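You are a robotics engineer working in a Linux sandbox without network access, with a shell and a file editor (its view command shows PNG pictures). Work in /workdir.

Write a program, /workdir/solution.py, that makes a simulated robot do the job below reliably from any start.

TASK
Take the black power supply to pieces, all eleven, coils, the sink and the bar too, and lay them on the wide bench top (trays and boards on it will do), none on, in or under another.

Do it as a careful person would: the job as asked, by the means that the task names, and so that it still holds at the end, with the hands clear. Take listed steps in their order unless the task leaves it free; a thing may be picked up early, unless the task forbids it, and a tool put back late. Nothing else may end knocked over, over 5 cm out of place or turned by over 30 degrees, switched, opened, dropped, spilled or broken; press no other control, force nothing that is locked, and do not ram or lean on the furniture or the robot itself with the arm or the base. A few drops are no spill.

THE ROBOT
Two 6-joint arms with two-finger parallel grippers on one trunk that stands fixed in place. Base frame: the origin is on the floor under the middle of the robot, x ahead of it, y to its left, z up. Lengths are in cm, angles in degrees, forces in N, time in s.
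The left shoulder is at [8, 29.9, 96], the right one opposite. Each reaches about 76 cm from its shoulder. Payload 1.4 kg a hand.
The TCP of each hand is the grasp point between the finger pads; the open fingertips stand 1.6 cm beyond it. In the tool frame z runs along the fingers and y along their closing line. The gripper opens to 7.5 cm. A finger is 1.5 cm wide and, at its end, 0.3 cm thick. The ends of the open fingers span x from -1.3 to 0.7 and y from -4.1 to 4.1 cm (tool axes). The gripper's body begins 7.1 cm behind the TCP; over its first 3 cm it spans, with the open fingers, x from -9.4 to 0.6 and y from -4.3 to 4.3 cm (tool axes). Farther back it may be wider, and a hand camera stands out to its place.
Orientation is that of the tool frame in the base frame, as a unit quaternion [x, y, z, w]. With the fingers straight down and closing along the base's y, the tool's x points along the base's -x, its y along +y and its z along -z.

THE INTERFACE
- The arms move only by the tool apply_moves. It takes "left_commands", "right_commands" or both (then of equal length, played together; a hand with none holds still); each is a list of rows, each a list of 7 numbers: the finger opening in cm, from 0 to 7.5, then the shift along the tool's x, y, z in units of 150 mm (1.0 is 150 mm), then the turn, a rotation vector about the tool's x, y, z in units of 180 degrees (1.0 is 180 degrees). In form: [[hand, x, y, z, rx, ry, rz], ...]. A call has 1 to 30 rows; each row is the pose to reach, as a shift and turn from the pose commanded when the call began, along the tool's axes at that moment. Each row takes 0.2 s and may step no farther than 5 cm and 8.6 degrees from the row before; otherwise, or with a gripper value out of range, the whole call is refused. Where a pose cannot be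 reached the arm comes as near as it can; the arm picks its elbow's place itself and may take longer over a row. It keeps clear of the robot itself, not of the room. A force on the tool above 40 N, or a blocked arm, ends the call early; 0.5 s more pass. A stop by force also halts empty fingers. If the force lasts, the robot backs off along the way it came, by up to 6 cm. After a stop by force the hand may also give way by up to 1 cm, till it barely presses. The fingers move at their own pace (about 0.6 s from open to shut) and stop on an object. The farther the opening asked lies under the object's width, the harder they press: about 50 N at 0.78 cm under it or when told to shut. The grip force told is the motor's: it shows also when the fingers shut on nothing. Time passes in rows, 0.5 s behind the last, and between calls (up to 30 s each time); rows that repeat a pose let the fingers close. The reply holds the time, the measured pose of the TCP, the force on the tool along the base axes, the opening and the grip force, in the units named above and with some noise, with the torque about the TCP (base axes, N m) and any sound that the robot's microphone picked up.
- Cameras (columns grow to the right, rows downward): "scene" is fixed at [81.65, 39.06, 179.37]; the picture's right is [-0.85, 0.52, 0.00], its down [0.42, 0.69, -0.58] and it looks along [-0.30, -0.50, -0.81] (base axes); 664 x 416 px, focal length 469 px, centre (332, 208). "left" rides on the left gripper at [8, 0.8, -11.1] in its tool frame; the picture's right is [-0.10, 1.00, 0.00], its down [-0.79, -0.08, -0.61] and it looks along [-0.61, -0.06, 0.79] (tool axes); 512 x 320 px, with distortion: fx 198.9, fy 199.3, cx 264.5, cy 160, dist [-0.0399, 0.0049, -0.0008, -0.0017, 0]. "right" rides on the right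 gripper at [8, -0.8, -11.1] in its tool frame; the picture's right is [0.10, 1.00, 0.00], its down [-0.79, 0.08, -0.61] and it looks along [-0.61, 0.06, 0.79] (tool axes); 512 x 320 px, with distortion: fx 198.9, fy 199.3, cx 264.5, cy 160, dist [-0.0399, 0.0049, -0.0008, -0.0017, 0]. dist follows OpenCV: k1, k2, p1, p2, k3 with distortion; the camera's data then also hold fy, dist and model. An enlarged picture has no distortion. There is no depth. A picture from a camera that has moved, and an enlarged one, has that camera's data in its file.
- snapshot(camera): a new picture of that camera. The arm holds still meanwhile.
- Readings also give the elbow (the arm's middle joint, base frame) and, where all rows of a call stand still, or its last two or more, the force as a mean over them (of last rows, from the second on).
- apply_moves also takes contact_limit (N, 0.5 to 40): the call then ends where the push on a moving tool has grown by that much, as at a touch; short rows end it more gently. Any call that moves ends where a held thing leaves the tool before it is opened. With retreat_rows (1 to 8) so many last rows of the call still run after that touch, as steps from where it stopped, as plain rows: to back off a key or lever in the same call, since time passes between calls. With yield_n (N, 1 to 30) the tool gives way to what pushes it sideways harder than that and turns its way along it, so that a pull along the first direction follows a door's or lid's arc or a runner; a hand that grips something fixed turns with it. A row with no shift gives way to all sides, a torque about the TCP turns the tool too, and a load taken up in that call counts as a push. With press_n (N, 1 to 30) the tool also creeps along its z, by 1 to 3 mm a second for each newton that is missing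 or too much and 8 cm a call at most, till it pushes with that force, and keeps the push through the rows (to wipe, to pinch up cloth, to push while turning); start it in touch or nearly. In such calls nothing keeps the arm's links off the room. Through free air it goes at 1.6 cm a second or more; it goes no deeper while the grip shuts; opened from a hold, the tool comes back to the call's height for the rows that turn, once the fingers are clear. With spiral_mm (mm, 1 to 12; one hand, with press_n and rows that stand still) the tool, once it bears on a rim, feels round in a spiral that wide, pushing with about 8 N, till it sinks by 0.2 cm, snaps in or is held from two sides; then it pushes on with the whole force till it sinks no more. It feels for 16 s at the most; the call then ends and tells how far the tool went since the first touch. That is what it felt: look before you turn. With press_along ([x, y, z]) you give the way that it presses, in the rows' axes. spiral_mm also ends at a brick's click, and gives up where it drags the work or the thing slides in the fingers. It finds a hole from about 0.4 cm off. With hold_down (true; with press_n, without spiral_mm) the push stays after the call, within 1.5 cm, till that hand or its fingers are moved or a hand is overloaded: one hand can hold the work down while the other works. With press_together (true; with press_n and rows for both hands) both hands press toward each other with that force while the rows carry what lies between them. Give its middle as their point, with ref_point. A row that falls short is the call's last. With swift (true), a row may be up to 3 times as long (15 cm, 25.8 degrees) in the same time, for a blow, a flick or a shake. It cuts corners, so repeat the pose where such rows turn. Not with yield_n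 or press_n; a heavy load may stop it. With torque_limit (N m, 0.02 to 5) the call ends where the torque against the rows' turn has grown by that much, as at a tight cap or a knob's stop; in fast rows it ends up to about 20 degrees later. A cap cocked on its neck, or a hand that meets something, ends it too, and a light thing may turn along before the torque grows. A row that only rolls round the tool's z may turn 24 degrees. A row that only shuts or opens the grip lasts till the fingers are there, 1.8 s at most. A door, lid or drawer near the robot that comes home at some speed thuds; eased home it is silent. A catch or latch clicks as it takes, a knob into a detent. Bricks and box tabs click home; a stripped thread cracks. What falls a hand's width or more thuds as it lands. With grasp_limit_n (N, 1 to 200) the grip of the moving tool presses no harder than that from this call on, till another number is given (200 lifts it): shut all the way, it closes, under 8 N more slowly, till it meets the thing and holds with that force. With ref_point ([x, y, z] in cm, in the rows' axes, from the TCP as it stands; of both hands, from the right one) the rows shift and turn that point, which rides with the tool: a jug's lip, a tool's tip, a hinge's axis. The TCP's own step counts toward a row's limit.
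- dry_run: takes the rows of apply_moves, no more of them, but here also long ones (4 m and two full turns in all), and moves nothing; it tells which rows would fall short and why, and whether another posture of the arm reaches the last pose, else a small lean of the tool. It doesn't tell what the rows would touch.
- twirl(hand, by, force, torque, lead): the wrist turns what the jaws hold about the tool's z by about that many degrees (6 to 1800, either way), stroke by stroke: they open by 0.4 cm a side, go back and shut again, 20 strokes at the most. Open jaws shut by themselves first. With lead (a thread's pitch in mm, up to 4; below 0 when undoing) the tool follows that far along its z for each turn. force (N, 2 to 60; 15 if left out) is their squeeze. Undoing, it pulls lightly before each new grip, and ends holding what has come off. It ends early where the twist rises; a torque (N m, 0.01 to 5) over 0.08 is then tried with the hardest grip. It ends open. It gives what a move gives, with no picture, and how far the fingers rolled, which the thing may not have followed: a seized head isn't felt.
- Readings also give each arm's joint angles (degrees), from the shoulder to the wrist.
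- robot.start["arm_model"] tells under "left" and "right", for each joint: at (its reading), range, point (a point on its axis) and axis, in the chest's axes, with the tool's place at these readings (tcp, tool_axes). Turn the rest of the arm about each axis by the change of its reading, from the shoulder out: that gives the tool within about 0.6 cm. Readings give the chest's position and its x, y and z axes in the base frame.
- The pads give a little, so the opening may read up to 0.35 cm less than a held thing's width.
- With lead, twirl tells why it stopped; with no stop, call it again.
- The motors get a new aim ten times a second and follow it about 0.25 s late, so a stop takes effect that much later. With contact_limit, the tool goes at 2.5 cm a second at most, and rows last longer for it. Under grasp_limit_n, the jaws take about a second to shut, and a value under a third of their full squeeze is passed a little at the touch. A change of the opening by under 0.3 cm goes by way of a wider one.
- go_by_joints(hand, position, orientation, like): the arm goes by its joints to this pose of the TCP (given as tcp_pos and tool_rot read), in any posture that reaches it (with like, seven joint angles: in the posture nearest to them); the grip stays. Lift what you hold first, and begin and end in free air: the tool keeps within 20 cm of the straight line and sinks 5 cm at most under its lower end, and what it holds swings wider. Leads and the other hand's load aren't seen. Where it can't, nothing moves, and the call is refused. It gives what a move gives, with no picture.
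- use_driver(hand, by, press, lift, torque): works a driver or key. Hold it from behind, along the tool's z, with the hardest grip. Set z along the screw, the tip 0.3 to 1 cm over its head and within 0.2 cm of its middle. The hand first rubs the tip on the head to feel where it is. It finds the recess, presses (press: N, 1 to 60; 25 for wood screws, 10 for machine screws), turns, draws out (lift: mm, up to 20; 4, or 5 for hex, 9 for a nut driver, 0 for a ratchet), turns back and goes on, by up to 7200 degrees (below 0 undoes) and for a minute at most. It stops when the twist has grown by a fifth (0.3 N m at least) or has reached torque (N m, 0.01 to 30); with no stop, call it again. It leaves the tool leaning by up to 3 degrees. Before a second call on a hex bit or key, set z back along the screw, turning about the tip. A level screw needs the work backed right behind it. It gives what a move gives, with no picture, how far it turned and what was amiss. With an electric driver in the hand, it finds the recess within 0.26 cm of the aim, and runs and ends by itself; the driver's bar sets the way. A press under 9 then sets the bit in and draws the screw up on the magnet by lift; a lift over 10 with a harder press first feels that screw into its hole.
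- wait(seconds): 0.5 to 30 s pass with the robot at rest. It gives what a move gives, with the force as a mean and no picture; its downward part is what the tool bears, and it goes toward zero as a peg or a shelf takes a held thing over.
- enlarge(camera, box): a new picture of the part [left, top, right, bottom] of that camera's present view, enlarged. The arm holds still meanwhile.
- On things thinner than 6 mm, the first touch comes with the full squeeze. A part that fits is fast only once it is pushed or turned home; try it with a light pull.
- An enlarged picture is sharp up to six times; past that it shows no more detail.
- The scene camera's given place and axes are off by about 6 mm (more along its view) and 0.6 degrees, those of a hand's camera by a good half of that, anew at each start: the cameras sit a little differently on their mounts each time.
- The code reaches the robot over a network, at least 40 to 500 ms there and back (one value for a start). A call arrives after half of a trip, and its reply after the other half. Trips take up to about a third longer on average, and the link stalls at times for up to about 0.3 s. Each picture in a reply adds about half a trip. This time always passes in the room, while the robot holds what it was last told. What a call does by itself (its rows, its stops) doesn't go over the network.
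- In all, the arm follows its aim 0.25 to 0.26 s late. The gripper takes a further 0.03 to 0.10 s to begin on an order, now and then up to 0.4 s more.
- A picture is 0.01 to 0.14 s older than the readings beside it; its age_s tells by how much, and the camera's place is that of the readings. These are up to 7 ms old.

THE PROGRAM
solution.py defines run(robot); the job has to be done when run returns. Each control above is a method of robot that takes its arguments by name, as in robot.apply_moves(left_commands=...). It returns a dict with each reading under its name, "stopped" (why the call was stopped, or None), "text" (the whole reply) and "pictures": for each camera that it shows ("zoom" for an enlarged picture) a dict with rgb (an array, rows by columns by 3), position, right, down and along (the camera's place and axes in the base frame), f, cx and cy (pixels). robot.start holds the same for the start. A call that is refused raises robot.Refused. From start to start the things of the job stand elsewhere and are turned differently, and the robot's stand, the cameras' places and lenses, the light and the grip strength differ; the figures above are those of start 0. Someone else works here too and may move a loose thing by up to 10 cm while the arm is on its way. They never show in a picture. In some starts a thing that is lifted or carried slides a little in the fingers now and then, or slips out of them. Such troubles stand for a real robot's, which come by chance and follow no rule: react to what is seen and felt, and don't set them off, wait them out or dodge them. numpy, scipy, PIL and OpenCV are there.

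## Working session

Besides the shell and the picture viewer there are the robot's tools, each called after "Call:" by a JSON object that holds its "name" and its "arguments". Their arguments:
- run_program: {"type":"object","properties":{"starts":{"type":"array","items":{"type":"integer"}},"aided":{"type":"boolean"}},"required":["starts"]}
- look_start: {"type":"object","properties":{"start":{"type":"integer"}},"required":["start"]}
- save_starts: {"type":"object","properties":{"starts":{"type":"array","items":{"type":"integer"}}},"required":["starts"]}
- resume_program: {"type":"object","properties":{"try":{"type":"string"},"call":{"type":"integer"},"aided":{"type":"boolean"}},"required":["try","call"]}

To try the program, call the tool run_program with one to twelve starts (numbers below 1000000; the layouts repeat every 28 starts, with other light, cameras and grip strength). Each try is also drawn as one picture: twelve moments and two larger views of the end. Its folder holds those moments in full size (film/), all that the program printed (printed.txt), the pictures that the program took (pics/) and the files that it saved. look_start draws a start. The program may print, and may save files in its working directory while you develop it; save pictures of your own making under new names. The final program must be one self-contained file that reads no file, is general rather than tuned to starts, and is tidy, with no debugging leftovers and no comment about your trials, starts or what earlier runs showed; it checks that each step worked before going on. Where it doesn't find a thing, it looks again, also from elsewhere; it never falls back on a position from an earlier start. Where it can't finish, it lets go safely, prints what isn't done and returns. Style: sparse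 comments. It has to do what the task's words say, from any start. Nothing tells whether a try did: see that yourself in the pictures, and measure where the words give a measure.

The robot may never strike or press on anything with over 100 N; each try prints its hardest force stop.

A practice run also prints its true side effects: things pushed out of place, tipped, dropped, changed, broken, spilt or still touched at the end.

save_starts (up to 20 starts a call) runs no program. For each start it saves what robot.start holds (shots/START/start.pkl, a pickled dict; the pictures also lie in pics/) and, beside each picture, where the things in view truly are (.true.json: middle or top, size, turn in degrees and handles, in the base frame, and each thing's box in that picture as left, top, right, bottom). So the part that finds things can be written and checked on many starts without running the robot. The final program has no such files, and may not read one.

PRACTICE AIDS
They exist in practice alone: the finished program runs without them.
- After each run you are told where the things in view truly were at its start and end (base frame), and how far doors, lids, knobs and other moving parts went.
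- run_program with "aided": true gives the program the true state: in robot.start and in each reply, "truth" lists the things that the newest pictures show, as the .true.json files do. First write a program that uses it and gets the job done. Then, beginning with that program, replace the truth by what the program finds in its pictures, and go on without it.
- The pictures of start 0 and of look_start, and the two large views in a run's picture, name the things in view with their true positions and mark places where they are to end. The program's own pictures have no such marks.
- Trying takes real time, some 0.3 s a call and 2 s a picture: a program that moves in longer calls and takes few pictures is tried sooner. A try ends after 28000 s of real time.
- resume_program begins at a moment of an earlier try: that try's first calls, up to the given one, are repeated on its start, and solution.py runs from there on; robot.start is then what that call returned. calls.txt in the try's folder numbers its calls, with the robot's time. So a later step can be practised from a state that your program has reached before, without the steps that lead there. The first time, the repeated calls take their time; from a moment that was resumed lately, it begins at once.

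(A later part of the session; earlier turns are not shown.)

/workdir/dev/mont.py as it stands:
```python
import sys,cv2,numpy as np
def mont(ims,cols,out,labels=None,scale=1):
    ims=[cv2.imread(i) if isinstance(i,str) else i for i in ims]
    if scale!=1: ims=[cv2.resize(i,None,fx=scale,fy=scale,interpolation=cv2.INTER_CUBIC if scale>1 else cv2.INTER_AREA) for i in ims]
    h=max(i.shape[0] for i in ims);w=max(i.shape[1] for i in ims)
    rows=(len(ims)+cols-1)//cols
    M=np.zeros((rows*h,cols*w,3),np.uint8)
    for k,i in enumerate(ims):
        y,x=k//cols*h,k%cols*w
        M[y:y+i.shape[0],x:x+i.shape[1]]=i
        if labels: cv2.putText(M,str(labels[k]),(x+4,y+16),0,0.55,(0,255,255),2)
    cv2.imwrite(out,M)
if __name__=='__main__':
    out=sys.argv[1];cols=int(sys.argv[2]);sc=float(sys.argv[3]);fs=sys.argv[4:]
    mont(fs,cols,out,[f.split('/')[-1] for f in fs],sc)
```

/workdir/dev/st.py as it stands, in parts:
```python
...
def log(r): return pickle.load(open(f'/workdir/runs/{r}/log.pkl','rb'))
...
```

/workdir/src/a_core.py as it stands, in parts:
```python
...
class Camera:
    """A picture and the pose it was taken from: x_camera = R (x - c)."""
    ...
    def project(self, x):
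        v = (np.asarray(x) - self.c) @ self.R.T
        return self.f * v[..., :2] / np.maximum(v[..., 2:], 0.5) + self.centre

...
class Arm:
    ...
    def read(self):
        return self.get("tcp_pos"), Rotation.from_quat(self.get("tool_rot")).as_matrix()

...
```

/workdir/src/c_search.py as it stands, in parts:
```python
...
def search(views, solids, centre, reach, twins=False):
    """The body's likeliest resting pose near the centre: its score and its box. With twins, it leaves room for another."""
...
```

```bash
cd /workdir && sed -n 400,800p src/d_job.py; cat dev/hooks2.py
```

```text
    def register(self, arm, name, box, others, reach):
        """How well the piece shows about this box from where the hand is, and the shift that fits best."""
        view = self.view(arm.photo(box, 35), name, others)
        shifts = lattice((-reach, reach, 21), (-reach, reach, 21), (0, 0, 1))
        scores = view.score(np.tile(box_axes(box)[0].T, (len(shifts), 1, 1)), box.mean(0) + shifts)
        best = np.argmax(scores - 0.1 * norm(shifts))
        note('register', name, '%.2f' % scores[best], shifts[best]); keep(arm, view.cam.pic, 'register', boxes=BODIES[name].parts_in(box + shifts[best]))  # DEV
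        return scores[best], shifts[best]

    def confirm(self, arm, name):
        """Checks that the piece lies where it was put; if not, it counts as astray."""
        box = self.bench.laid[name]
        arm.travel(*arm.viewpoint(box.mean(0), 22 + BODIES[name].size.max()), 7.5)
        del self.bench.laid[name]
        self.astray[name] = box.mean(0)
        score, shift = self.register(arm, name, box, [], 1.5)
        if score > FOUND:
            self.bench.laid[name] = box + shift / 2
            del self.astray[name]

    # The steps

    def plan_strokes(self, axis):
        """The lean and the yaws that turn a screw farthest at one stroke."""
        plans = []
        for lean in (15, 25, 35):
            yaws = self.left.bearing(axis) + np.arange(-120, 121, 5)
            R = hand(yaws, lean)
            fine = self.left.margin(axis + 0.5 * UP - R[..., 2], R) > 7
            runs = np.cumsum(~fine)
            yaws = yaws[fine & (runs == runs[24])]
            if len(yaws) > 10:
                plans.append((np.ptp(yaws) - lean, lean, yaws[0], yaws[-1]))
        if not plans:
            raise Trouble("the screw is out of reach")
        return max(plans)[1:]

    def unscrew(self, name):
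        arm, head = self.left, np.r_[SCREWS[name], 9.45]
        self.arrange()
        self.survey(arm, self.work_pose[1] + 28)
        lean, first, last = self.plan_strokes(self.world(head))
        middle = (first + last) / 2
        note('strokes', lean, first, last)  # DEV
        self.descend(arm, *self.hover(arm, (head, middle - self.belief.x[44], lean), 3.2))

        def poses(a, b):
            axis = self.world(head) + min(self.turned[name], 1200) / 360 * 0.08 * UP
            return [(axis - R[:, 2], R) for R in hand(np.linspace(a, b, int(abs(b - a) / 20) + 2)[1:], lean)]

        arm.move(poses(middle, first), turn=25, swift=True)
        give = 0.05
        while self.turned[name] < 2400:
            arm.settle(*poses(first, first)[0], 0.15)
            self.close_on(arm, 1.2, 0.35)
            if arm.move(poses(first, last), turn=25, swift=True):
                raise Trouble("the screw jams")
            self.turned[name] += last - first
            if self.turned[name] > SCREW_HOLDS:
                (p, R), aim = arm.pose(), arm.aim()
                arm.shift(1.1 * UP, step=0.5)
                rise = arm.pose()[0][2] - p[2]
                note('rise', self.turned[name], rise)  # DEV
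                if rise > give + 0.27:
                    arm.shift(0.9 * UP, step=0.5)
                    note('rise more', arm.pose()[0][2] - p[2] - rise)  # DEV
                    if arm.pose()[0][2] - p[2] > rise + 0.4:
                        break
                give = min(give, rise)
                arm.move([aim], step=0.5)
            arm.grip(3.2)
            arm.move(poses(last, first), turn=25, swift=True)
        else:
            raise Trouble("the screw does not come out")
        arm.load, load = name, self.world(head * [1, 1, 0] + corners((-0.9, 0.9, -0.9, 0.9, 8.1, 10.3)))
        self.lift(arm, p, R, load - 1.5 * UP, [2.5 * UP])
        self.lay(arm, p, R, load)
        self.confirm(arm, name)

    def lift_hood(self):
        self.park(self.left)
        for swing in (-25, 25, 0):
            self.look(self.right, swing)
        for y in (-22, -42):
            self.survey(self.right, y)
        arm, grip = self.choose_grip([self.right, self.left], TAB, (0, 90, 180, 270), range(10, 71, 5),
                                     [(0, k * UP) for k in (0, 5, 11.5)])
        note('hood', arm.name, grip)  # DEV
        if arm is self.left:
            self.park(self.right)
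        self.look(arm)
        width = 3.15 if grip[1] % 180 else 0.25
        p, R = self.hover(arm, grip, width + 2.4)
        self.descend(arm, p, R)
        self.close_on(arm, width, 0.2 + width / 10)
        arm.load, load, (p, R) = "hood", self.seat("hood"), arm.pose()
        self.belief.loosen_supply(0.5, 2)
        for height in (2, 4.5, 7.5, 10, 10.4):
            stop = arm.approach(p + height * UP, R, step=0.7, hold=1)
            note('hood up', arm.pose()[0] - p, to_rv(arm.pose()[1] @ R.T), arm.get('ft_force'), arm.width)  # DEV
            self.check_hold(arm, width, stop)
        if arm.pose()[0][2] < p[2] + 9:
            raise Trouble("the hood does not come off")
        self.lay(arm, p, R, load)
        self.confirm(arm, "hood")
        self.park(arm)

    def pull(self, arm, name):
        start, slack, width = arm.pose(), arm.lag(), arm.width
        for rise in (2.8, 1.2, 1.2, 1.2, 1.2, 1.2):
            stop = arm.shift(rise * UP, step=0.3, hold=1)
            note('pull', arm.lag() - slack, arm.pose()[0][2] - start[0][2], arm.get('ft_force'), arm.width)  # DEV
            risen = arm.pose()[0][2] > start[0][2] + 1.2
            if "pop" in arm.reply["text"] or risen and arm.lag() - slack < 1.2 and arm.width > width - 0.5:
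                self.loose.add(name)
            if name in self.loose:
                arm.load = name
            if stop and "right hand" in stop:
                self.holding = "near"
            self.check_hold(arm, width, stop)
            if risen and name in self.loose:
                return
        arm.move([start], step=0.5)
        raise Trouble("it does not come loose")

    def take_out(self, name):
        arm, (tip, turn, leans, opening, width) = self.left, GRIPS[name]
        where = ON_FLOOR if name == "board" else ON_BOARD
        if self.holding != where:
            self.release()
            self.arrange()
            self.memorize(SIDES[:2])
            self.hold_down(where)
        else:
            self.memorize(SIDES[:1])
        self.survey(arm, self.work_pose[1] + 28)
        self.look(arm, 20)
        _, grip = self.choose_grip([arm], tip, [turn], leans, [(0, 0 * UP), (0, 3 * UP)])
        p, R = self.hover(arm, grip, opening)
        self.descend(arm, p, R)
        if name == "bar":
            arm.grip(0)
            if arm.width > width + 0.45:
                arm.grip(opening)
                arm.shift(0.4 * UP)
        self.close_on(arm, width)
        p, R = arm.pose()
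        load = self.world(corners(bounds(PIECES[name])))
        self.pull(arm, name)
        self.belief.loosen_supply(0.3, 1)
        if name == "board":
            self.release()
        self.lift(arm, p, R, load, WAYS_OUT.get(name, [(0, 0, 0)]) @ self.belief.supply[0].T)
        self.lay(arm, p, R, load)
        if name != "coils":
            self.confirm(arm, name)

    def locate(self, arm, box, shape, reach, turns, step=0.2):
        """Where the shape, expected in the box, is seen from where the hand is."""
        cam = arm.photo(box, 10 + 8 * reach)
        axes, middle = box_axes(box)[0], np.r_[box.mean(0)[:2], box[:, 2].min()]
        R = rz(np.degrees(np.arctan2(axes[0, 1], axes[0, 0])))
        score, seen = match_shape(cam.into(R, middle), shape, reach, turns, step)
        R = cam.R.T @ seen.R
        found = (corners(bounds(shape.boxes)) - seen.c) @ R.T + cam.c
        note('locate %.2f' % score, found.mean(0) - box.mean(0), to_rv(R)[2]); keep(arm, cam.pic, 'locate', seen=(seen.R, seen.c), shape=shape.__dict__)  # DEV
        return score, found

    def plan_pick(self, arm, hull, parts, obstacles, spare=0.05):
        """The best grip on a loose thing: its merit, the hand's pose, the way out and the width; or None."""
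        obstacles = [box for box in obstacles if box_distance(hull.mean(0), [box]) < 18]
        clutter = self.bench.heights([box * [1, 1, 0] for box in self.known() + [hull]])
        leans, grips = np.arange(0, 61, 10), []
        for box, k in itertools.product([hull] + parts * (len(parts) > 1), range(3)):
            axes, size = box_axes(box)
            if size[k] > 6.9 or abs(axes[k, 2]) > 0.82:
                continue
            up = (UP - axes[k] * axes[k, 2]) / np.sqrt(1 - axes[k, 2] ** 2)
            outer = np.min(size / 2 / (np.abs(axes @ up) + 1e-6))
            shut, wide = (hand_points(w, 0.8) for w in (max(size[k] - 0.3, 0), min(size[k] + 1.4, 7.5)))
            path = np.vstack([np.outer((0, 0.8, 1.6, 2.4), up), 3 * up + np.outer((0, 1, 2), UP)])[:, None]
            for side, depth, aside in lattice((-1, 1, 2), (0.1, 1.5, 3), (-0.35, 0.35, 3)):
                ahead = np.cross(up, side * axes[k])
                pad = box.mean(0) + (outer - depth) * up + aside * ahead
                if depth > outer + 0.2 or box_distance(pad + np.outer((-0.5, 0.5), axes[k] * size[k]), parts).max() > 0.2:
                    continue
                Rs = np.c_[ahead, side * axes[k], -up] @ rot(1, -leans)
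                ps = pad - Rs @ PAD
                margins = np.minimum(arm.margin(ps, Rs), arm.margin(ps + 3 * up, Rs))
                for i in np.nonzero(margins > 5 * spare)[0][:4]:
                    points = ps[i] + wide @ Rs[i].T + path
                    room = min(clearance(points, obstacles + parts), clearance(ps[i] + shut @ Rs[i].T + path, obstacles))
                    if room > spare and (points[..., 2] > self.bench.at(clutter, points)).all():
                        merit = (10 * min(room, 0.6) + 0.2 * min(margins[i], 12) + depth - abs(leans[i] - 15) / 30
                                 - norm((pad - hull.mean(0))[:2]) - 2 * abs(axes[k, 2]))
                        grips.append((merit, ps[i], Rs[i], up, size[k]))
        return max(grips, key=lambda grip: grip[0], default=None)

    def plan_parting(self, pair, spare=0.05):
        """The best grip on one coil of the pair, that coil's box and the other's; or None."""
        half = (pair[2] - pair[0]) / 2
        halves = [pair - np.outer([0, 0, 1, 1] * 2, half), pair + np.outer([1, 1, 0, 0] * 2, half)]
        others = [box for name, box in self.bench.laid.items() if name != "coils"] + self.known()[:1]
        plans = [(self.plan_pick(self.left, a, [a], others + [b], spare), a, b) for a, b in (halves, halves[::-1])]
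        return max((plan for plan in plans if plan[0]), key=lambda plan: plan[0][0], default=None)

    def part_coils(self):
        arm, pair = self.left, self.bench.laid["coils"]
        shape = Shape(np.array(PIECES["coils"]) - [4.3, 4.3, -3.6, -3.6, 1.4, 1.4],
                      [e for x in (-1.25, 1.25) for e in outline(x - 0.62, x + 0.62, -1.15, 1.15, 3.7)])
        if norm(arm.pose()[0] - pair.mean(0)) > 15:
            arm.travel(*arm.viewpoint(pair.mean(0), 24), 7.5)
        for _ in range(4):
            score, pair = self.locate(arm, pair, shape, 2, range(-12, 13, 4))
            plan = self.plan_parting(pair)
            if score < 0.3 or plan is None:
                self.astray = dict.fromkeys(("coils", "second coil"), self.bench.laid.pop("coils").mean(0))
                raise Trouble("the coils do not stand as they were put")
            (_, p, R, _, width), taken, left = plan
            if norm(arm.pose()[0] - p - 4 * UP) < 2.5 and abs(to_rv(R @ arm.pose()[1].T)[2]) < 20:
                break
            top = p + (FREE_AIR - lowest(p, R)) * UP
            arm.travel(top, arm.leaned(top, R), width + 1.4)
            arm.move([(p + 4 * UP, arm.leaned(p + 4 * UP, R))])
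        self.descend(arm, p, R)
        self.close_on(arm, width)
        arm.load, self.bench.laid["coils"], (p, R) = "second coil", left, arm.pose()
        self.lift(arm, p, R, taken + 1.5 * UP, [3 * UP], 1.2)
        self.lay(arm, p, R, taken)
        self.confirm(arm, "second coil")
        self.confirm(arm, "coils")

    # Pieces that went astray

    def seek(self, arm, name, centre, reach, others):
        """Looks at the place from three sides: how sure it is that the piece is there, and its box."""
        body, cams = BODIES[name], []
        half = reach + body.size.max() / 3
        for swing, tilt in SIDES:
            arm.travel(*arm.viewpoint(centre, 21 + half, swing * arm.sign, tilt), 7.5)
            if name != "hood" and box_distance(centre, self.known()[:1]) < 6:
                self.sight(arm)
            cams.append(arm.photo(centre + corners((-half, half, -half, half, -2, 3))))
        score, box = search_hood(cams, centre) if name == "hood" else (0, None)
        if score < 0.52:
            twins = name == "coils" and "second coil" in self.astray and not others
            score, box = search([self.view(cam, name, others) for cam in cams], self.solids() + others, centre, reach, twins)
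        note('seek', name, arm.name, centre, reach, '%.2f' % score, box.mean(0), box_axes(box)[0][:, 2]); [keep(arm, c.pic, 'seek', boxes=body.parts_in(box), args=(name, c.R, c.c, self.solids() + others, centre, reach)) for c in cams]  # DEV
        return score, box

    def find(self, arm, name, others):
        """Seeks the piece from where it was last known back to the supply, then all round; its box or None."""
        last = np.r_[self.astray[name][:2], BENCH_Z + 3]
        home = self.world(3 * UP)
        line = np.linspace(home, last, int(norm(last - home) / 16 + 1.55))[::-1]
        for centres in (line, last + 18 * rz(np.arange(0, 360, 60))[..., 0]):
            found = []
            for centre in centres:
                centre[0] = np.clip(centre[0], max(self.bench.edge + 5, 32), self.bench.edge + 28)
                if norm(centre[:2] - [6, 30 * arm.sign]) < 70 and all(score < 1 for score, _ in found):
                    found.append(self.seek(arm, name, centre, 13, others))
            for score, box in sorted(found, key=lambda f: -f[0])[:2]:
                if score > FOUND / 2:
                    score, box = self.seek(arm, name, box.mean(0), 4, others)
                    if score > FOUND:
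                        return box
        return None

    def pick_up(self, arm, name, box, others):
        """Takes up the piece in this box and lays it down; False where it cannot be got at."""
        plan = self.plan_pick(arm, box, BODIES[name].parts_in(box), self.solids() + others)
        if plan is None:
            return False
        _, p, R, up, width = plan
        note('pick', name, arm.name, '%.1f' % plan[0], p, 'up', up, 'along', R[:, 2], 'width', width)  # DEV
        top = p + 3 * up
        top = top + max(max(FREE_AIR, box[:, 2].max() + 2) - lowest(top, R), 0) * UP
        arm.travel(top, arm.leaned(top, R), 7.5)
        if name != "hood":
            _, shift = self.register(arm, name, box, others, 1)
            p, box = p + shift, box + shift
        arm.grip(width + (2.2 if name == "hood" else 1.4))
        self.descend(arm, p, R, up)
        self.close_on(arm, width, min(0.7, 0.15 + width / 3))
        arm.load, (p, R) = name, arm.pose()
        self.lift(arm, p, R, box - (name == "hood") * UP, [2 * up])
        self.bench.laid.update({"the other coil": others[0]} if others else {})
        try:
            self.lay(arm, p, R, box)
        finally:
            self.bench.laid.pop("the other coil", None)
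        self.confirm(arm, name)
        return True

    def recover(self):
        """Finds what is astray, and moves a piece of it that does not lie apart on the bench."""
        side = np.mean(list(self.astray.values()), 0)[1] - self.work_pose[1]
        seeker, boxes = self.left if side > -9 else self.right, {}
        self.park(seeker.other)
        for name in list(self.astray):
            box = self.find(seeker, name, list(boxes.values()))
            if box is None:
                self.missing.append(name)
                del self.astray[name]
            else:
                boxes[name], self.astray[name] = box, box.mean(0)
        seats = [self.seat(name) for name in boxes]
        if all(box_distance(box, seats).max() < 0.7 for box in boxes.values()):
            self.astray.clear()
            return
        for name, box in sorted(boxes.items(), key=lambda item: -item[1][:, 2].max()):
            others = [b for n, b in boxes.items() if n != name and n in self.astray]
            taken = self.known() + others + [self.world(corners(HOLDER_ROOM))] * ("board" in self.seated)
            if box[:, 2].min() < BENCH_Z + 0.8 and self.bench.room(taken)[self.bench.cover(box)].min() > 0.7:
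                self.bench.laid[name] = upright(box)
                del self.astray[name]
                continue
            first = self.right if name == "hood" else seeker
            for arm in (first, first.other):
                if self.plan_pick(arm, box, BODIES[name].parts_in(box), self.solids() + others):
                    self.park(arm.other)
                    if arm is not seeker:
                        box = self.seek(arm, name, box.mean(0), 4, others)[1]
                    if self.pick_up(arm, name, box, others):
                        return self.park(arm)
            if box[:, 2].min() < BENCH_Z + 0.5 and np.trace(levelling(box)) > 2.985:
                self.bench.laid[name] = upright(box)
                del self.astray[name]
        self.park(seeker)
        if self.astray:
            raise Trouble("it cannot be got at")

    def step(self):
        name = self.todo[0]
        if self.work_pose is None:
            self.prepare()
        elif self.astray:
            self.release()
            self.recover()
        elif name in SCREWS:
            self.unscrew(name)
        elif name == "hood":
            self.lift_hood()
        elif name == "second coil":
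            self.part_coils()
        else:
            self.take_out(name)

    def back_off(self):
        """Puts down what a hand still holds, notes what may be astray, and takes both hands clear."""
        name = self.todo[0] if self.todo else None
        if self.turned.get(name, 0) > SCREW_HOLDS:
            self.astray.setdefault(name, self.seat(name).mean(0))
        for arm in (self.left, self.right):
            if arm is self.right and self.holding:
                self.release()
                continue
            if arm.load:
                pair = arm.load == "coils" and not self.astray
                self.astray.update(dict.fromkeys(("coils", "second coil") if pair else [arm.load], arm.pose()[0]))
            if arm.opening == 0 and arm.width > 0.1:
                arm.move([arm.pose()], step=0.6)
                if arm.load:
                    arm.shift(-min(lowest(*arm.pose()) - BENCH_Z, 14) * UP, step=0.5, contact_limit=6)
            arm.load = None
            if arm.opening == 0:
                arm.grip(arm.width + 1.4)
            self.park(arm)


def run(robot):
    job = Job(robot)
    setbacks = 0
    while job.todo and setbacks < 12:
        try:
            job.step()
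        except (Trouble, robot.Refused) as trouble:
            setbacks += 1
            print(f"{(job.todo or ['end'])[0]}: {trouble}")
            try:
                job.back_off()
            except (Trouble, robot.Refused):
                break
    try:
        job.back_off()
    except (Trouble, robot.Refused) as trouble:
        print("The hands could not be taken clear:", trouble)
    left = job.todo + [f"{name} (not found)" for name in job.missing]
    print("Not done: " + ", ".join(left) if left else "Done.")


# ---- development hooks ----
import pickle, traceback
np.set_printoptions(precision=2, suppress=True, linewidth=220)
LOG = []; SPY = [None]
def note(*a): print('[%d %.0f]' % (SPY[0].n, SPY[0].t), *a)
def keep(a, pic, tag, **kw):
    LOG.append(dict(side=a.name, tag=tag, pic=pic, x=a.belief.x.copy(), P=a.belief.P.copy(), tip=a.tip_seen.copy(), cam=a.camera_pose(pic), n=SPY[0].n, truth=SPY[0].last, **kw))
class Spy:
    def __init__(self, robot):
        self.r=robot;self.start=robot.start;self.Refused=robot.Refused;self.n=0;self.t=0;self.last=robot.start.get('truth')
    def __getattr__(self, k):
        f=getattr(self.r,k)
        def g(**kw):
            self.n+=1
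            r=f(**kw);self.t=r.get('time',self.t);self.last=r.get('truth')
            if k not in('enlarge','snapshot'):
                for l in r['text'].split('\n'):
                    if l and not l.startswith(('left_', 'right_', 'time', 'chest', 'left joints', 'right joints','stops so far')): note('>>', l[:200])
            return r
        return g
_run=run;_step=Job.step;_back=Job.back_off
def snap(job,name):
    st={k:v for k,v in job.__dict__.items() if k not in('left','right')}
    st['past']=[((c.pic,c.R,c.c),b) for c,b in job.past]
    arms={a.name:{k:v for k,v in a.__dict__.items() if k not in('robot','belief','reply','other')} for a in(job.left,job.right)}
    pickle.dump((st['belief'].__dict__,st['bench'].__dict__,{k:v for k,v in st.items() if k not in('belief','bench')},arms),open('state_%d.pkl'%SPY[0].n,'wb'))
def step(self):
    name='prepare' if self.work_pose is None else 'recover' if self.astray else self.todo[0]
    note('=====',name,self.belief.x[42:],list(self.astray) or '');snap(self,name)
    if name==STOP: raise KeyboardInterrupt
    try: _step(self)
    except Trouble as e:
        note('TROUBLE',e,[f.name+':%d'%f.lineno for f in traceback.extract_tb(e.__traceback__)[1:]],'w',self.left.width,self.right.width);snap(self,name)
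        if HALT and any(h in str(e) for h in HALT): raise KeyboardInterrupt
        raise
Job.step=step
STOP=None;HALT=();RESUME=None
_init=Job.__init__
def init(self,robot):
    if RESUME: robot.start=robot.wait(seconds=.5)
    _init(self,robot)
    if RESUME:
        b,be,st,arms=pickle.load(open(RESUME,'rb'))
        self.belief.__dict__.update(b);self.bench.__dict__.update(be);self.__dict__.update(st);self.past=[(Camera(*c),b) for c,b in st.get('past',[])]
        for a in(self.left,self.right): a.__dict__.update(arms[a.name])
Job.__init__=init
def run(robot):
    SPY[0]=robot=Spy(robot)
    try: _run(robot)
    except KeyboardInterrupt: pass
    except Exception: print('Error',traceback.format_exc()[-900:])
    finally: pickle.dump(LOG, open('log.pkl', 'wb'))
    note('end');print(' '*2100)
WATCH=None
_play=Arm.play
def play(self,ps,Rs,opening=None,**o):
    if not(WATCH and self.opening==0 and opening is None and self.width>.1): return _play(self,ps,Rs,opening,**o)
    for i in range(0,len(ps),5):
        s=_play(self,ps[i:i+5],Rs[i:i+5],None,**o);r=self.reply;T=self.robot.snapshot(camera=self.name).get('truth');T=T.get('things',[]) if isinstance(T,dict) else T
        p,R=self.pose()
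        note('w',self.width,p,[(np.array(t['centre'])-p,t['yaw'],t['tilt']) for t in T if WATCH in t['name']])
        if s: return s
Arm.play=play
DROPS={};DR={};JOB=[None]
_play2=Arm.play
def play2(self,ps,Rs,opening=None,**o):
    name=self.load
    if not(name in DR and self.opening==0 and opening is None and self.width>.1): return _play2(self,ps,Rs,opening,**o)
    L=np.cumsum(norm(np.diff(np.vstack([self.cmd[0],ps]),axis=0)))
    if L[-1]<DR[name]: DR[name]-=L[-1];return _play2(self,ps,Rs,opening,**o)
    k=int(np.argmax(L>=DR.pop(name)))+1
    _play2(self,ps[:k],Rs[:k],None,**o);note('DROP',name,self.pose()[0]);self.grip(self.width+1.3,3);self.grip(0)
    return 'the held thing left the tool'
Arm.play=play2
_init2=Job.__init__
def init2(self,robot):
    T=robot.start.get('truth');T=T.get('things',[]) if isinstance(T,dict) else T or []
    _init2(self,robot);JOB[0]=self
    for t in T:
        if t['name']=='black supply hood': DR.update(DROPS.get(tuple(t['centre'][:2]),{}))
    DR.update(DROPS.get('all',{}))
Job.__init__=init2
```

```bash
cd /workdir && ls runs | tail -12; cat dev/rec.sh dev/seg.sh dev/truth.py dev/st.py dev/seeks.py dev/odds.py dev/ed.py dev/drops.py; dev/rec.sh 024_start9 200 30
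```

```text
023_start14
023_start18
023_start2
023_start22
023_start5
023_start9
024_start14
024_start18
024_start2
024_start22
024_start5
024_start9
#!/bin/bash
# drops, troubles and recoveries of a run
for d in runs/$1*; do echo "-- ${d#runs/} $(grep -E '^Done|^Not done' $d/printed.txt | cut -c1-60)"; grep -E "TROUBLE|DROP|\] seek|\] pick|>>|Error|short by|register.* (-|0\.[0-6])[0-9.]* \[" $d/printed.txt | grep -vE "heard: pop(, pop)?$" | sed -E "s/\['step:[0-9]+', //; s/; the commanded pose.*//; s/'//g; s/, approached as far as the arm can: row [0-9]+//; s/ \(1 is at the shoulder\)//; s/TROUBLE/!/; s/the force on the tool changed by as much as was asked/contact/; s/^\[([0-9]+) [0-9]+\]/\1/; s/ +/ /g; s/(seek [a-z ]+) \[[^]]*\]/\1/; s/([0-9]\.[0-9])[0-9]+([] ])/\1\2/g" | cut -c1-${2:-120} | head -${3:-16}; done
#!/bin/bash
# seg.sh RUN from to : printed lines between two call numbers
awk -v a=$2 -v b=$3 '/^\[[0-9]+ /{n=substr($1,2)+0} n>=a&&n<=b' runs/$1/printed.txt | sed -E 's/([0-9]\.[0-9]{2})[0-9]+/\1/g' | cut -c1-${4:-170}
import sys,pickle,numpy as np
# truth.py RUN name-part from to
d=pickle.load(open(f'/workdir/runs/{sys.argv[1]}/log.pkl','rb'));last=None
for i,e in enumerate(d):
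    if int(sys.argv[3])<=e['n']<=int(sys.argv[4]):
        T=e['truth'];T=T.get('things',[]) if isinstance(T,dict) else T or []
        l=[(t['name'].split()[-1],t['centre'],t.get('yaw'),t.get('tilt')) for t in T if any(k in t['name'] for k in sys.argv[2].split(','))]
        if l and l!=last: print(i,e['n'],e['tag'],l);last=l
import sys,pickle,glob,re
sys.path[:0]=['/workdir','/workdir/dev']
from solution import *
import solution as S
class NoRobot:
    start=dict(left_tcp_pos=[30,30,99],right_tcp_pos=[30,-30,99],left_tool_rot=[0,1,0,0],right_tool_rot=[0,1,0,0])
def states(r): return sorted(int(re.findall(r'(\d+)\.pkl',f)[0]) for f in glob.glob(f'/workdir/runs/{r}/state_*.pkl'))
def job(r,n):
    n=max(k for k in states(r) if k<=n)
    J=Job(NoRobot());b,be,st,arms=pickle.load(open(f'/workdir/runs/{r}/state_{n}.pkl','rb'))
    J.belief.__dict__.update(b);J.bench.__dict__.update(be);J.__dict__.update(st);J.past=[(Camera(*c),b) for c,b in st.get('past',[])]
    for a in(J.left,J.right): a.__dict__.update(arms[a.name])
    return J
def log(r): return pickle.load(open(f'/workdir/runs/{r}/log.pkl','rb'))
def things_of(s):
    T=s['truth'];return T.get('things',[]) if isinstance(T,dict) else T or []
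import sys;sys.path.insert(0,'/workdir/dev')
from st import *
from mont import mont
def draw(im,cam,box,col):
    u=cam.project(box)
    for a in range(8):
        for b in (1,2,4):
            if not a&b: cv2.line(im,tuple((u[a]*8).astype(int)),tuple((u[a|b]*8).astype(int)),col,1,cv2.LINE_AA,3)
if __name__=='__main__':
  ims=[];lab=[]
  for a in sys.argv[3:]:
    r,ns=a.split(':');d=log(r)
    for n in map(int,ns.split(',')):
        for e in [e for e in d if e['n']==n]:
            cam=Camera(e['pic'],*(e['args'][1:3] if 'args' in e else e['cam']));im=e['pic']['rgb'][...,::-1].copy()
            for b in e.get('boxes',[]): draw(im,cam,b,(0,255,0))
            ims.append(im);lab.append(f"{r} {n} {e['tag']}")
  mont(ims,int(sys.argv[1]),'/workdir/viz/a.png',lab,float(sys.argv[2]))
import sys,time;sys.path.insert(0,'/workdir/dev')
from seeks import *
# odds.py [-s] RUN:n ... : the logged seek again, with its odds maps
ims=[];again='-s' in sys.argv
for a in [a for a in sys.argv[1:] if a!='-s']:
    r,n=a.split(':');J=job(r,int(n));d=log(r);es=[e for e in d if e['n']==int(n) and e['tag']=='seek'];J.belief.x=es[0]['x']
    name,_,_,solids,centre,reach=es[0]['args'];others=solids[len(J.solids()):]
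    vs=[J.view(Camera(e['pic'],*e['args'][1:3]),name,others) for e in es];bs=es[0]['boxes']
    key={'coils':'coil','second coil':'coil','board':'circuit','hood':'black supply hood','far screw':'brass','near screw':'brass'}.get(name,name)
    tru={tuple(t['centre']):(t['yaw'],t['tilt']) for e in d if abs(e['n']-int(n))<12 for t in things_of(e) if key in t['name']}
    ch=[t['centre'] for e in d[::-1] if e['n']<=int(n) for t in things_of(e) if 'chassis' in t['name']][0];off=np.r_[J.belief.x[42:44]-ch[:2],0]
    if again:
        s,box=search(vs,solids,centre,reach,name=='coils' and 'second coil' in J.astray and not others);bs=BODIES[name].parts_in(box);print(a,name,'%.2f'%s,box.mean(0),box_axes(box)[0][:,2])
    print('   truth',[(np.array(k)+off,v) for k,v in tru.items()])
    for v in vs:
        im=v.cam.pic['rgb'][...,::-1].copy()
        for b in bs: draw(im,v.cam,b,(0,255,0))
        ims+=[im,cv2.cvtColor(cv2.resize(((v.odds[0]+2)*63).astype(np.uint8),None,fx=2,fy=2),cv2.COLOR_GRAY2BGR)]
mont(ims,6,'/workdir/viz/a.png',None,0.6)
def sub(f,a,b,n=1):
    f='/workdir/src/'+f;s=open(f).read();assert s.count(a)>=1,(f,a);open(f,'w').write(s.replace(a,b) if n==0 else s.replace(a,b,n))
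def between(f,a,b,new):
    f='/workdir/src/'+f;s=open(f).read();i=s.index(a);j=s.index(b,i) if b else len(s);open(f,'w').write(s[:i]+new+s[j:])
A,B,C,D='a_core.py','b_vision.py','c_bench.py','d_job.py'
import sys;sys.path.insert(0,'/workdir/dev')
from lay import things
print('DROPS='+repr({tuple(things(s)['black supply hood'][0]['centre'][:2]):d for s,d in eval(sys.argv[1]).items()}))
-- 024_start9 Not done: fan, bar, sink, coils, second coil, core, board
224 DROP fan [43.2 8.1 88.5]
226 ! it slipped take_out:1572, lift:1394, check_hold:1236] w 0.0 0.0
242 seek fan left 13 1.2 [45.6 7.6 79.5] [ 0.1 0.8 -0.4]
251 seek fan left 4 1.3 [45.4 7.2 80.4] [-0.0 0.9 -0.1 ]
252 ! it cannot be got at recover:1750] w 7.4 0.0
265 seek fan left 13 1.2 [45.4 7.5 79.7] [-0.1 0.8 0.5]
274 seek fan left 4 1.3 [45.9 7.1 79.5] [-0.0 -0.8 0.5]
275 ! it cannot be got at recover:1750] w 7.4 1.39
287 seek fan left 13 1.1 [45.2 7.0 79.5] [0.7 0.6 0. ]
296 seek fan left 4 1.2 [45.8 7.0 79.5] [0.0 0.8 0.5]
297 ! it cannot be got at recover:1750] w 7.4 1.39
309 seek fan left 13 1.1 [45.6 7.1 80.2 ] [ 0.6 -0.7 0.1]
318 seek fan left 4 1.3 [45.5 7.1 79.6] [ 0.0 0.7 -0.6]
319 ! it cannot be got at recover:1750] w 7.4 1.39
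331 seek fan left 13 1.1 [45.7 6.8 79.3] [-0.0 -0.8 -0.5]
340 seek fan left 4 1.3 [46.1 7.1 80.0] [-0.5 0.8 0.0]
341 ! it cannot be got at recover:1750] w 7.4 1.39
353 seek fan left 13 1.1 [45.7 7.2 79.5] [-0.0 -0.7 -0.6]
362 seek fan left 4 1.3 [45.6 7.2 79.7] [0.4 0.8 0.2 ]
363 ! it cannot be got at recover:1750] w 7.4 1.39
375 seek fan left 13 1.2 [45.8 7.5 79.6] [-0.2 -0.8 -0.5]
384 seek fan left 4 1.3 [45.6 7.3 80.5] [ 0.0 -0.9 0.1 ]
385 ! it cannot be got at recover:1750] w 7.4 1.39
397 seek fan left 13 1.1 [45.9 6.9 79.8] [-0.5 -0.8 0.1 ]
406 seek fan left 4 1.3 [45.5 7.1 80.0] [-0.0 -1. -0.0]
407 ! it cannot be got at recover:1750] w 7.4 1.39
419 seek fan left 13 1.1 [45.9 7.1 80.3] [0.0 0.8 0.5]
428 seek fan left 4 1.3 [45.7 7.2 79.2] [0.6 0.7 0.0]
429 ! it cannot be got at recover:1750] w 7.4 1.39
441 seek fan left 13 1.2 [46. 6.9 79.9 ] [ 0.0 0.8 -0.5]
```

```bash
cd /workdir && python3 dev/truth.py 024_start9 fan,chassis 200 260 | cut -c1-220; python3 dev/seeks.py 3 0.9 024_start9:245,248,251 024_start22:377,380,383 024_start14:448,451,454; python3 - <<'E'
import sys;sys.path.insert(0,'dev')
from st import *
for r in ('024_start9','024_start22','024_start14'):
    print(r,[(e['n'],e['tag']) for e in log(r) if e['tag']=='seek'][:30:3])
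E
```

```text
27 202 sight [('chassis', [47.9, 3.4, 80.1], -99.0, 0), ('fan', [43.0, 7.3, 80.2], -99.0, 0)]
32 235 sight [('chassis', [47.9, 3.5, 80.1], -99.0, 0), ('fan', [45.1, 7.1, 79.7], -96.0, 51)]
024_start9 [(242, 'seek'), (251, 'seek'), (265, 'seek'), (274, 'seek'), (287, 'seek'), (296, 'seek'), (309, 'seek'), (318, 'seek'), (331, 'seek'), (340, 'seek')]
024_start22 [(105, 'seek'), (111, 'seek'), (276, 'seek'), (285, 'seek'), (299, 'seek'), (308, 'seek'), (374, 'seek'), (383, 'seek'), (397, 'seek'), (406, 'seek')]
024_start14 [(159, 'seek'), (165, 'seek'), (245, 'seek'), (251, 'seek'), (320, 'seek'), (329, 'seek'), (335, 'seek'), (445, 'seek'), (454, 'seek'), (476, 'seek')]
```

View /workdir/viz/a.png

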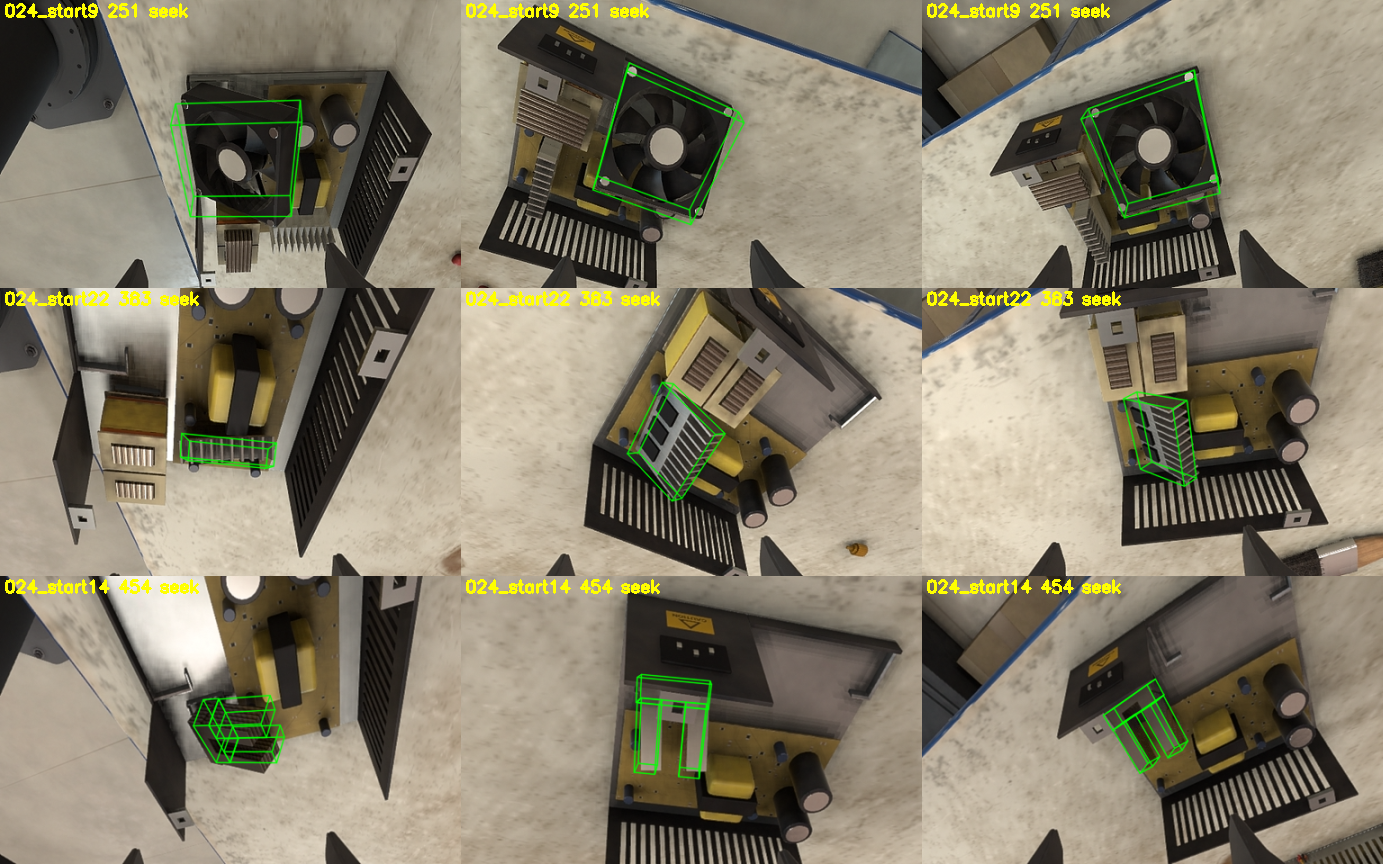

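```bash
cd /workdir && python3 - <<'E'
import glob,re,os
tot=0
for d in sorted(glob.glob('runs/0*')):
    f=d+'/printed.txt'
    if not os.path.exists(f) or int(d[5:8])<14: continue
    L=open(f).read().split('\n');cur='';out=[];n=0
    for i,l in enumerate(L):
        m=re.search(r'===== ([a-z ]+)',l)
        if m: cur=m.group(1).strip()
        if '] lay ' in l: n+=1
        if ('it slipped' in l and 'TROUBLE' in l) and not any('DROP' in k for k in L[max(0,i-4):i]):
            out.append(cur+':'+','.join(re.findall(r"'(\w+):\d+'",l)[-2:-1]))
    print(d[5:],n,out,end=' | ')
E
echo; python3 dev/truth.py 024_start14 core,chassis 400 500 | cut -c1-200;python3 dev/truth.py 024_start22 sink,chassis 320 390 | cut -c1-200; dev/seg.sh 024_start22 340 366 200
```

```text
014_start26 0 [] | 015_start26 0 [] | 016_start26 0 [] | 017_start26 0 [] | 018_start0 0 [] | 018_start1 9 [] | 018_start16 9 [] | 018_start18 2 [] | 018_start19 9 [] | 018_start21 8 [] | 018_start22 0 [] | 018_start24 10 [] | 018_start25 2 [] | 018_start4 0 [] | 018_start8 1 [] | 018_start9 2 [] | 019_start0 8 [] | 019_start1 9 [] | 019_start13 10 [] | 019_start18 10 [] | 019_start21 4 [] | 019_start22 10 [] | 019_start25 10 [] | 019_start26 0 [] | 019_start4 10 [] | 019_start5 10 [] | 019_start8 4 [] | 019_start9 10 [] | 020_start21 1 [] | 021_start1 10 [] | 021_start11 2 [] | 021_start12 3 [] | 021_start14 5 [] | 021_start15 5 [] | 021_start17 7 [] | 021_start18 6 [] | 021_start2 3 [] | 021_start20 9 [] | 021_start22 0 [] | 021_start26 7 [] | 021_start6 4 [] | 022_start1 10 [] | 022_start12 10 [] | 022_start18 9 [] | 022_start22 7 ['sink:lift'] | 022_start26 10 ['core:lay'] | 022_start9 9 [] | 023_start14 4 ['near screw:lay'] | 023_start18 4 [] | 023_start2 3 ['hood:lay'] | 023_start22 4 [] | 023_start5 5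 [] | 023_start9 3 [] | 024_start14 10 ['near screw:lay'] | 024_start18 11 [] | 024_start2 11 [] | 024_start22 5 ['far screw:lay', 'sink:lift'] | 024_start5 11 ['hood:lay', 'recover:lay'] | 024_start9 3 [] | 
80 407 register [('chassis', [44.2, -0.7, 80.1], -97.0, 0), ('core', [65.6, -29.7, 77.8], -125.0, 90)]
82 411 sight [('chassis', [44.2, -0.7, 80.1], -97.0, 0), ('core', [40.1, -4.5, 78.8], -97.0, 0), ('core', [65.6, -29.7, 77.8], -125.0, 90)]
86 438 sight [('chassis', [43.5, -0.3, 80.1], -97.0, 0), ('core', [41.0, -4.2, 78.6], -90.0, 52)]
87 441 sight [('chassis', [43.5, -0.3, 80.1], -97.0, 0), ('core', [41.0, -4.2, 78.6], -90.0, 52), ('core', [65.6, -29.7, 77.8], -125.0, 90), ('core', [66.5, -39.2, 77.8], -70.0, 90)]
92 447 sight [('chassis', [43.5, -0.3, 80.1], -97.0, 0), ('core', [41.0, -4.2, 78.6], -90.0, 52), ('core', [65.6, -29.7, 77.8], -125.0, 90)]
99 462 short [('chassis', [43.5, -0.3, 80.1], -97.0, 0), ('core', [40.7, -4.1, 78.6], -84.0, 65), ('core', [65.6, -29.7, 77.8], -125.0, 90)]
100 469 sight [('chassis', [43.5, -0.3, 80.1], -97.0, 0), ('core', [40.5, -4.0, 78.5], -85.0, 61)]
101 472 sight [('chassis', [43.5, -0.3, 80.1], -97.0, 0), ('core', [40.5, -4.0, 78.5], -85.0, 61), ('core', [65.6, -29.7, 77.8], -125.0, 90), ('core', [66.5, -39.2, 77.8], -70.0, 90)]
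106 478 sight [('chassis', [43.5, -0.3, 80.1], -97.0, 0), ('core', [40.5, -4.0, 78.5], -85.0, 61), ('core', [65.6, -29.7, 77.8], -125.0, 90)]
112 491 seek [('chassis', [43.5, -0.3, 80.1], -97.0, 0)]
115 493 sight [('chassis', [43.5, -0.3, 80.1], -97.0, 0), ('core', [40.5, -4.0, 78.5], -85.0, 61)]
65 326 register [('chassis', [51.4, 11.1, 80.1], -105.0, 0)]
66 329 sight [('chassis', [51.4, 11.1, 80.1], -105.0, 0), ('sink', [52.3, 6.5, 79.4], -105.0, 0)]
72 348 sight [('chassis', [51.4, 11.1, 80.1], -105.0, 0), ('sink', [52.3, 6.6, 79.4], -105.0, 0)]
74 367 sight [('chassis', [51.5, 11.1, 80.1], -105.0, 0), ('sink', [52.2, 7.3, 79.3], -96.0, 35)]
[344 608] held [-0.05 -0.    0.29] [-0.29  0.04 -0.25] [-1.5 -1.3 12.4]
[348 612] sight l score 0.54 share 0.63 surprise 4.1 [-0.15 -0.15  0.11]
[350 615] sight l score 0.42 share 0.61 surprise 4.0 [-0.12 -0.18 -0.08]
[358 626] >> heard: pop
[358 626] pull 0.52 2.29 [-0.5 -0.6 -0.5] 1.12
[359 628] TROUBLE it slipped ['step:1766', 'take_out:1572', 'lift:1394', 'check_hold:1236'] w 0.01 0.0
sink: it slipped
[364 641] ===== recover [  50.63   11.32 -104.96] ['sink']
```

```bash
cd /workdir && dev/seg.sh 024_start14 425 600 190 | grep -v "sight l"; python3 dev/odds.py 024_start14:454 024_start14:476 024_start9:251 024_start22:383 | cut -c1-200
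```

```text
[425 924] pull 3.44 0.46 [  0.    0.1 -11.8] 3.59
[426 926] >> heard: pop
[426 926] pull 0.83 4.32 [ 0.   0.1 -1.9] 3.59
[427 928] DROP core [40.75 -4.47 88.52]
[429 931] TROUBLE it slipped ['step:1766', 'take_out:1572', 'lift:1394', 'check_hold:1236'] w 0.0 0.0
core: it slipped
[435 946] ===== recover [ 45.54  -1.21 -97.97] ['core']
[445 959] seek core left [45.54 -1.21 79.  ] 13 0.74 [42.88 -4.27 79.06] [-0.19 -0.82  0.54]
[454 988] seek core left [42.88 -4.27 79.06] 4 0.47 [42.84 -4.73 78.29] [-0.11 -0.91  0.39]
[455 1010] pick core left 4.1 [42.72 -3.69 80.7 ] up [-0.   -0.11  0.99] along [ 0.34  0.1  -0.93] width 1.20
[457 1016] register core 0.17 [-0.1 -0.3  0. ]
[461 1026] short by [0.31 0.36 1.47] [-0.43 -0.52  0.03] [-0.5 -2.1  4.6] [ 45.   57.4   0.   55.3  60.  107.7  41.6] [-16.3  -3.5   0.  102.7  77.2  88.9 -17.5]
[462 1026] TROUBLE something is in the hand's way ['step:1758', 'recover:1743', 'pick_up:1702', 'descend:1227'] w 2.63 0.0
core: something is in the hand's way
[466 1035] ===== recover [ 44.97  -0.79 -97.61] ['core']
[476 1049] seek core left [44.97 -0.79 79.  ] 13 0.52 [42.38 -3.98 78.68] [-0.01 -1.    0.01]
[485 1077] seek core left [42.38 -3.98 78.68] 4 0.33 [42.29 -4.86 78.12] [1.   0.03 0.03]
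[491 1101] seek core left [60.84 -4.73 79.  ] 13 0.07 [69.61  0.35 78.56] [-0. -0.  1.]
[500 1126] seek core left [51.84 10.86 79.  ] 13 -0.05 [42.82 -1.04 81.17] [ 0.39  0.62 -0.68]
[509 1154] seek core left [40.   10.86 79.  ] 13 0.46 [41.96 -3.21 78.86] [-0.83 -0.34  0.44]
[518 1182] seek core left [40.   -4.73 79.  ] 13 0.35 [41.88 -4.17 78.28] [-0.02 -1.    0.  ]
[524 1209] seek core left [ 40.   -20.32  79.  ] 13 -0.12 [42.98 -4.94 78.92] [ 0.14 -0.97  0.2 ]
[530 1231] seek core left [ 51.84 -20.32  79.  ] 13 0.05 [ 65.05 -27.98  78.19] [-0.63  0.77  0.14]
[539 1258] seek core left [41.96 -3.21 78.86] 4 0.28 [42.25 -4.37 78.26] [-0.02 -1.   -0.06]
[548 1286] seek core left [41.88 -4.17 78.28] 4 0.25 [42.1  -4.94 78.46] [-1.   -0.01  0.03]
[548 1286] ===== board [ 44.9   -0.82 -97.56] 
[557 1318] sight r score 0.55 share 0.71 surprise 3.5 [0.08 0.21 0.1 ]
[560 1325] sight r score 0.54 share 0.61 surprise 3.6 [ 0.1  -0.2  -0.01]
[566 1338] held [-1.15  0.98  2.05] [-0.46  0.35 -0.08] [ 0.  -0.8 11.3]
[580 1361] pull 2.63 0.12 [ 0.3 -0.7 -8.9] 3.55
[581 1363] pull 3.52 0.40 [  1.2  -1.4 -10.9] 3.55
[582 1365] pull 3.23 1.81 [-1.3  0.8 -7.7] 3.55
[583 1367] pull 3.16 3.08 [-0.6  0.5 -7.8] 3.55
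[584 1369] pull 3.30 4.13 [ 0.  -0.3 -7.1] 3.55
[585 1371] pull 3.02 5.62 [-2.6  0.8 -6.8] 3.55
[586 1375] TROUBLE it does not come loose ['step:1766', 'take_out:1568', 'pull:1543'] w 3.55 0.0
board: it does not come loose
[593 1393] ===== board [  47.43    2.04 -102.12] 
[595 1396] slide left ((2.5, -6.9, 7.7), 0, 20) [-0.94 -3.68  1.67]
   truth [(array([42.47, -4.69, 78.6 ]), (-90.0, 52)), (array([ 67.07, -30.19,  77.8 ]), (-125.0, 90)), (array([ 67.97, -39.69,  77.8 ]), (-70.0, 90)), (array([42.17, -4.59, 78.6 ]), (-84.0, 65))]
   truth [(array([41.99, -4.52, 78.5 ]), (-85.0, 61)), (array([ 67.09, -30.22,  77.8 ]), (-125.0, 90)), (array([ 67.99, -39.72,  77.8 ]), (-70.0, 90))]
   truth [(array([45.75,  7.22, 79.7 ]), (-96.0, 51))]
   truth [(array([51.34,  7.51, 79.3 ]), (-96.0, 35))]
```

View /workdir/viz/a.png

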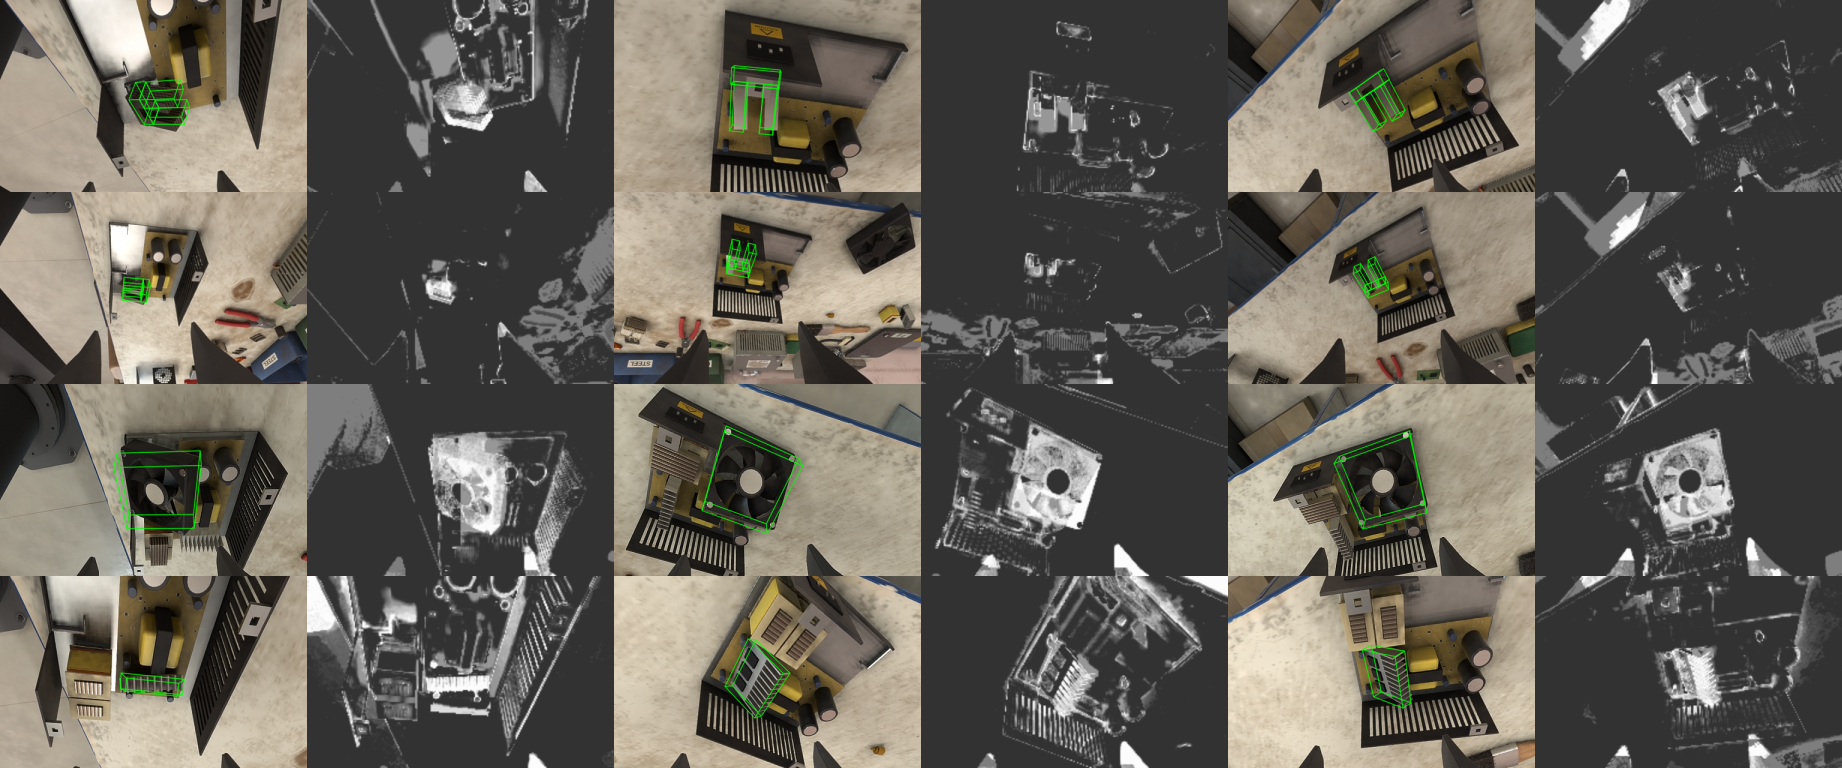

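```bash
cd /workdir && python3 - <<'E'
import sys;sys.path.insert(0,'dev')
from seeks import *
ims=[]
for r,n in (('024_start14',454),('024_start14',485),('024_start9',251)):
  for e in log(r):
    if e['n']==n and e['tag']=='seek':
        cam=Camera(e['pic'],*e['args'][1:3]);im=e['pic']['rgb'][...,::-1].copy()
        u=cam.project(np.vstack(e['boxes'])).mean(0).astype(int);h=75 if '14' in r else 110
        im=cv2.copyMakeBorder(im,200,200,200,200,0)[u[1]+200-h:u[1]+200+h,u[0]+200-h:u[0]+200+h]
        ims.append(cv2.resize(im,(420,420),interpolation=cv2.INTER_CUBIC))
mont(ims,3,'/workdir/viz/a.png',None,1)
E
```

```text
(no output)
```

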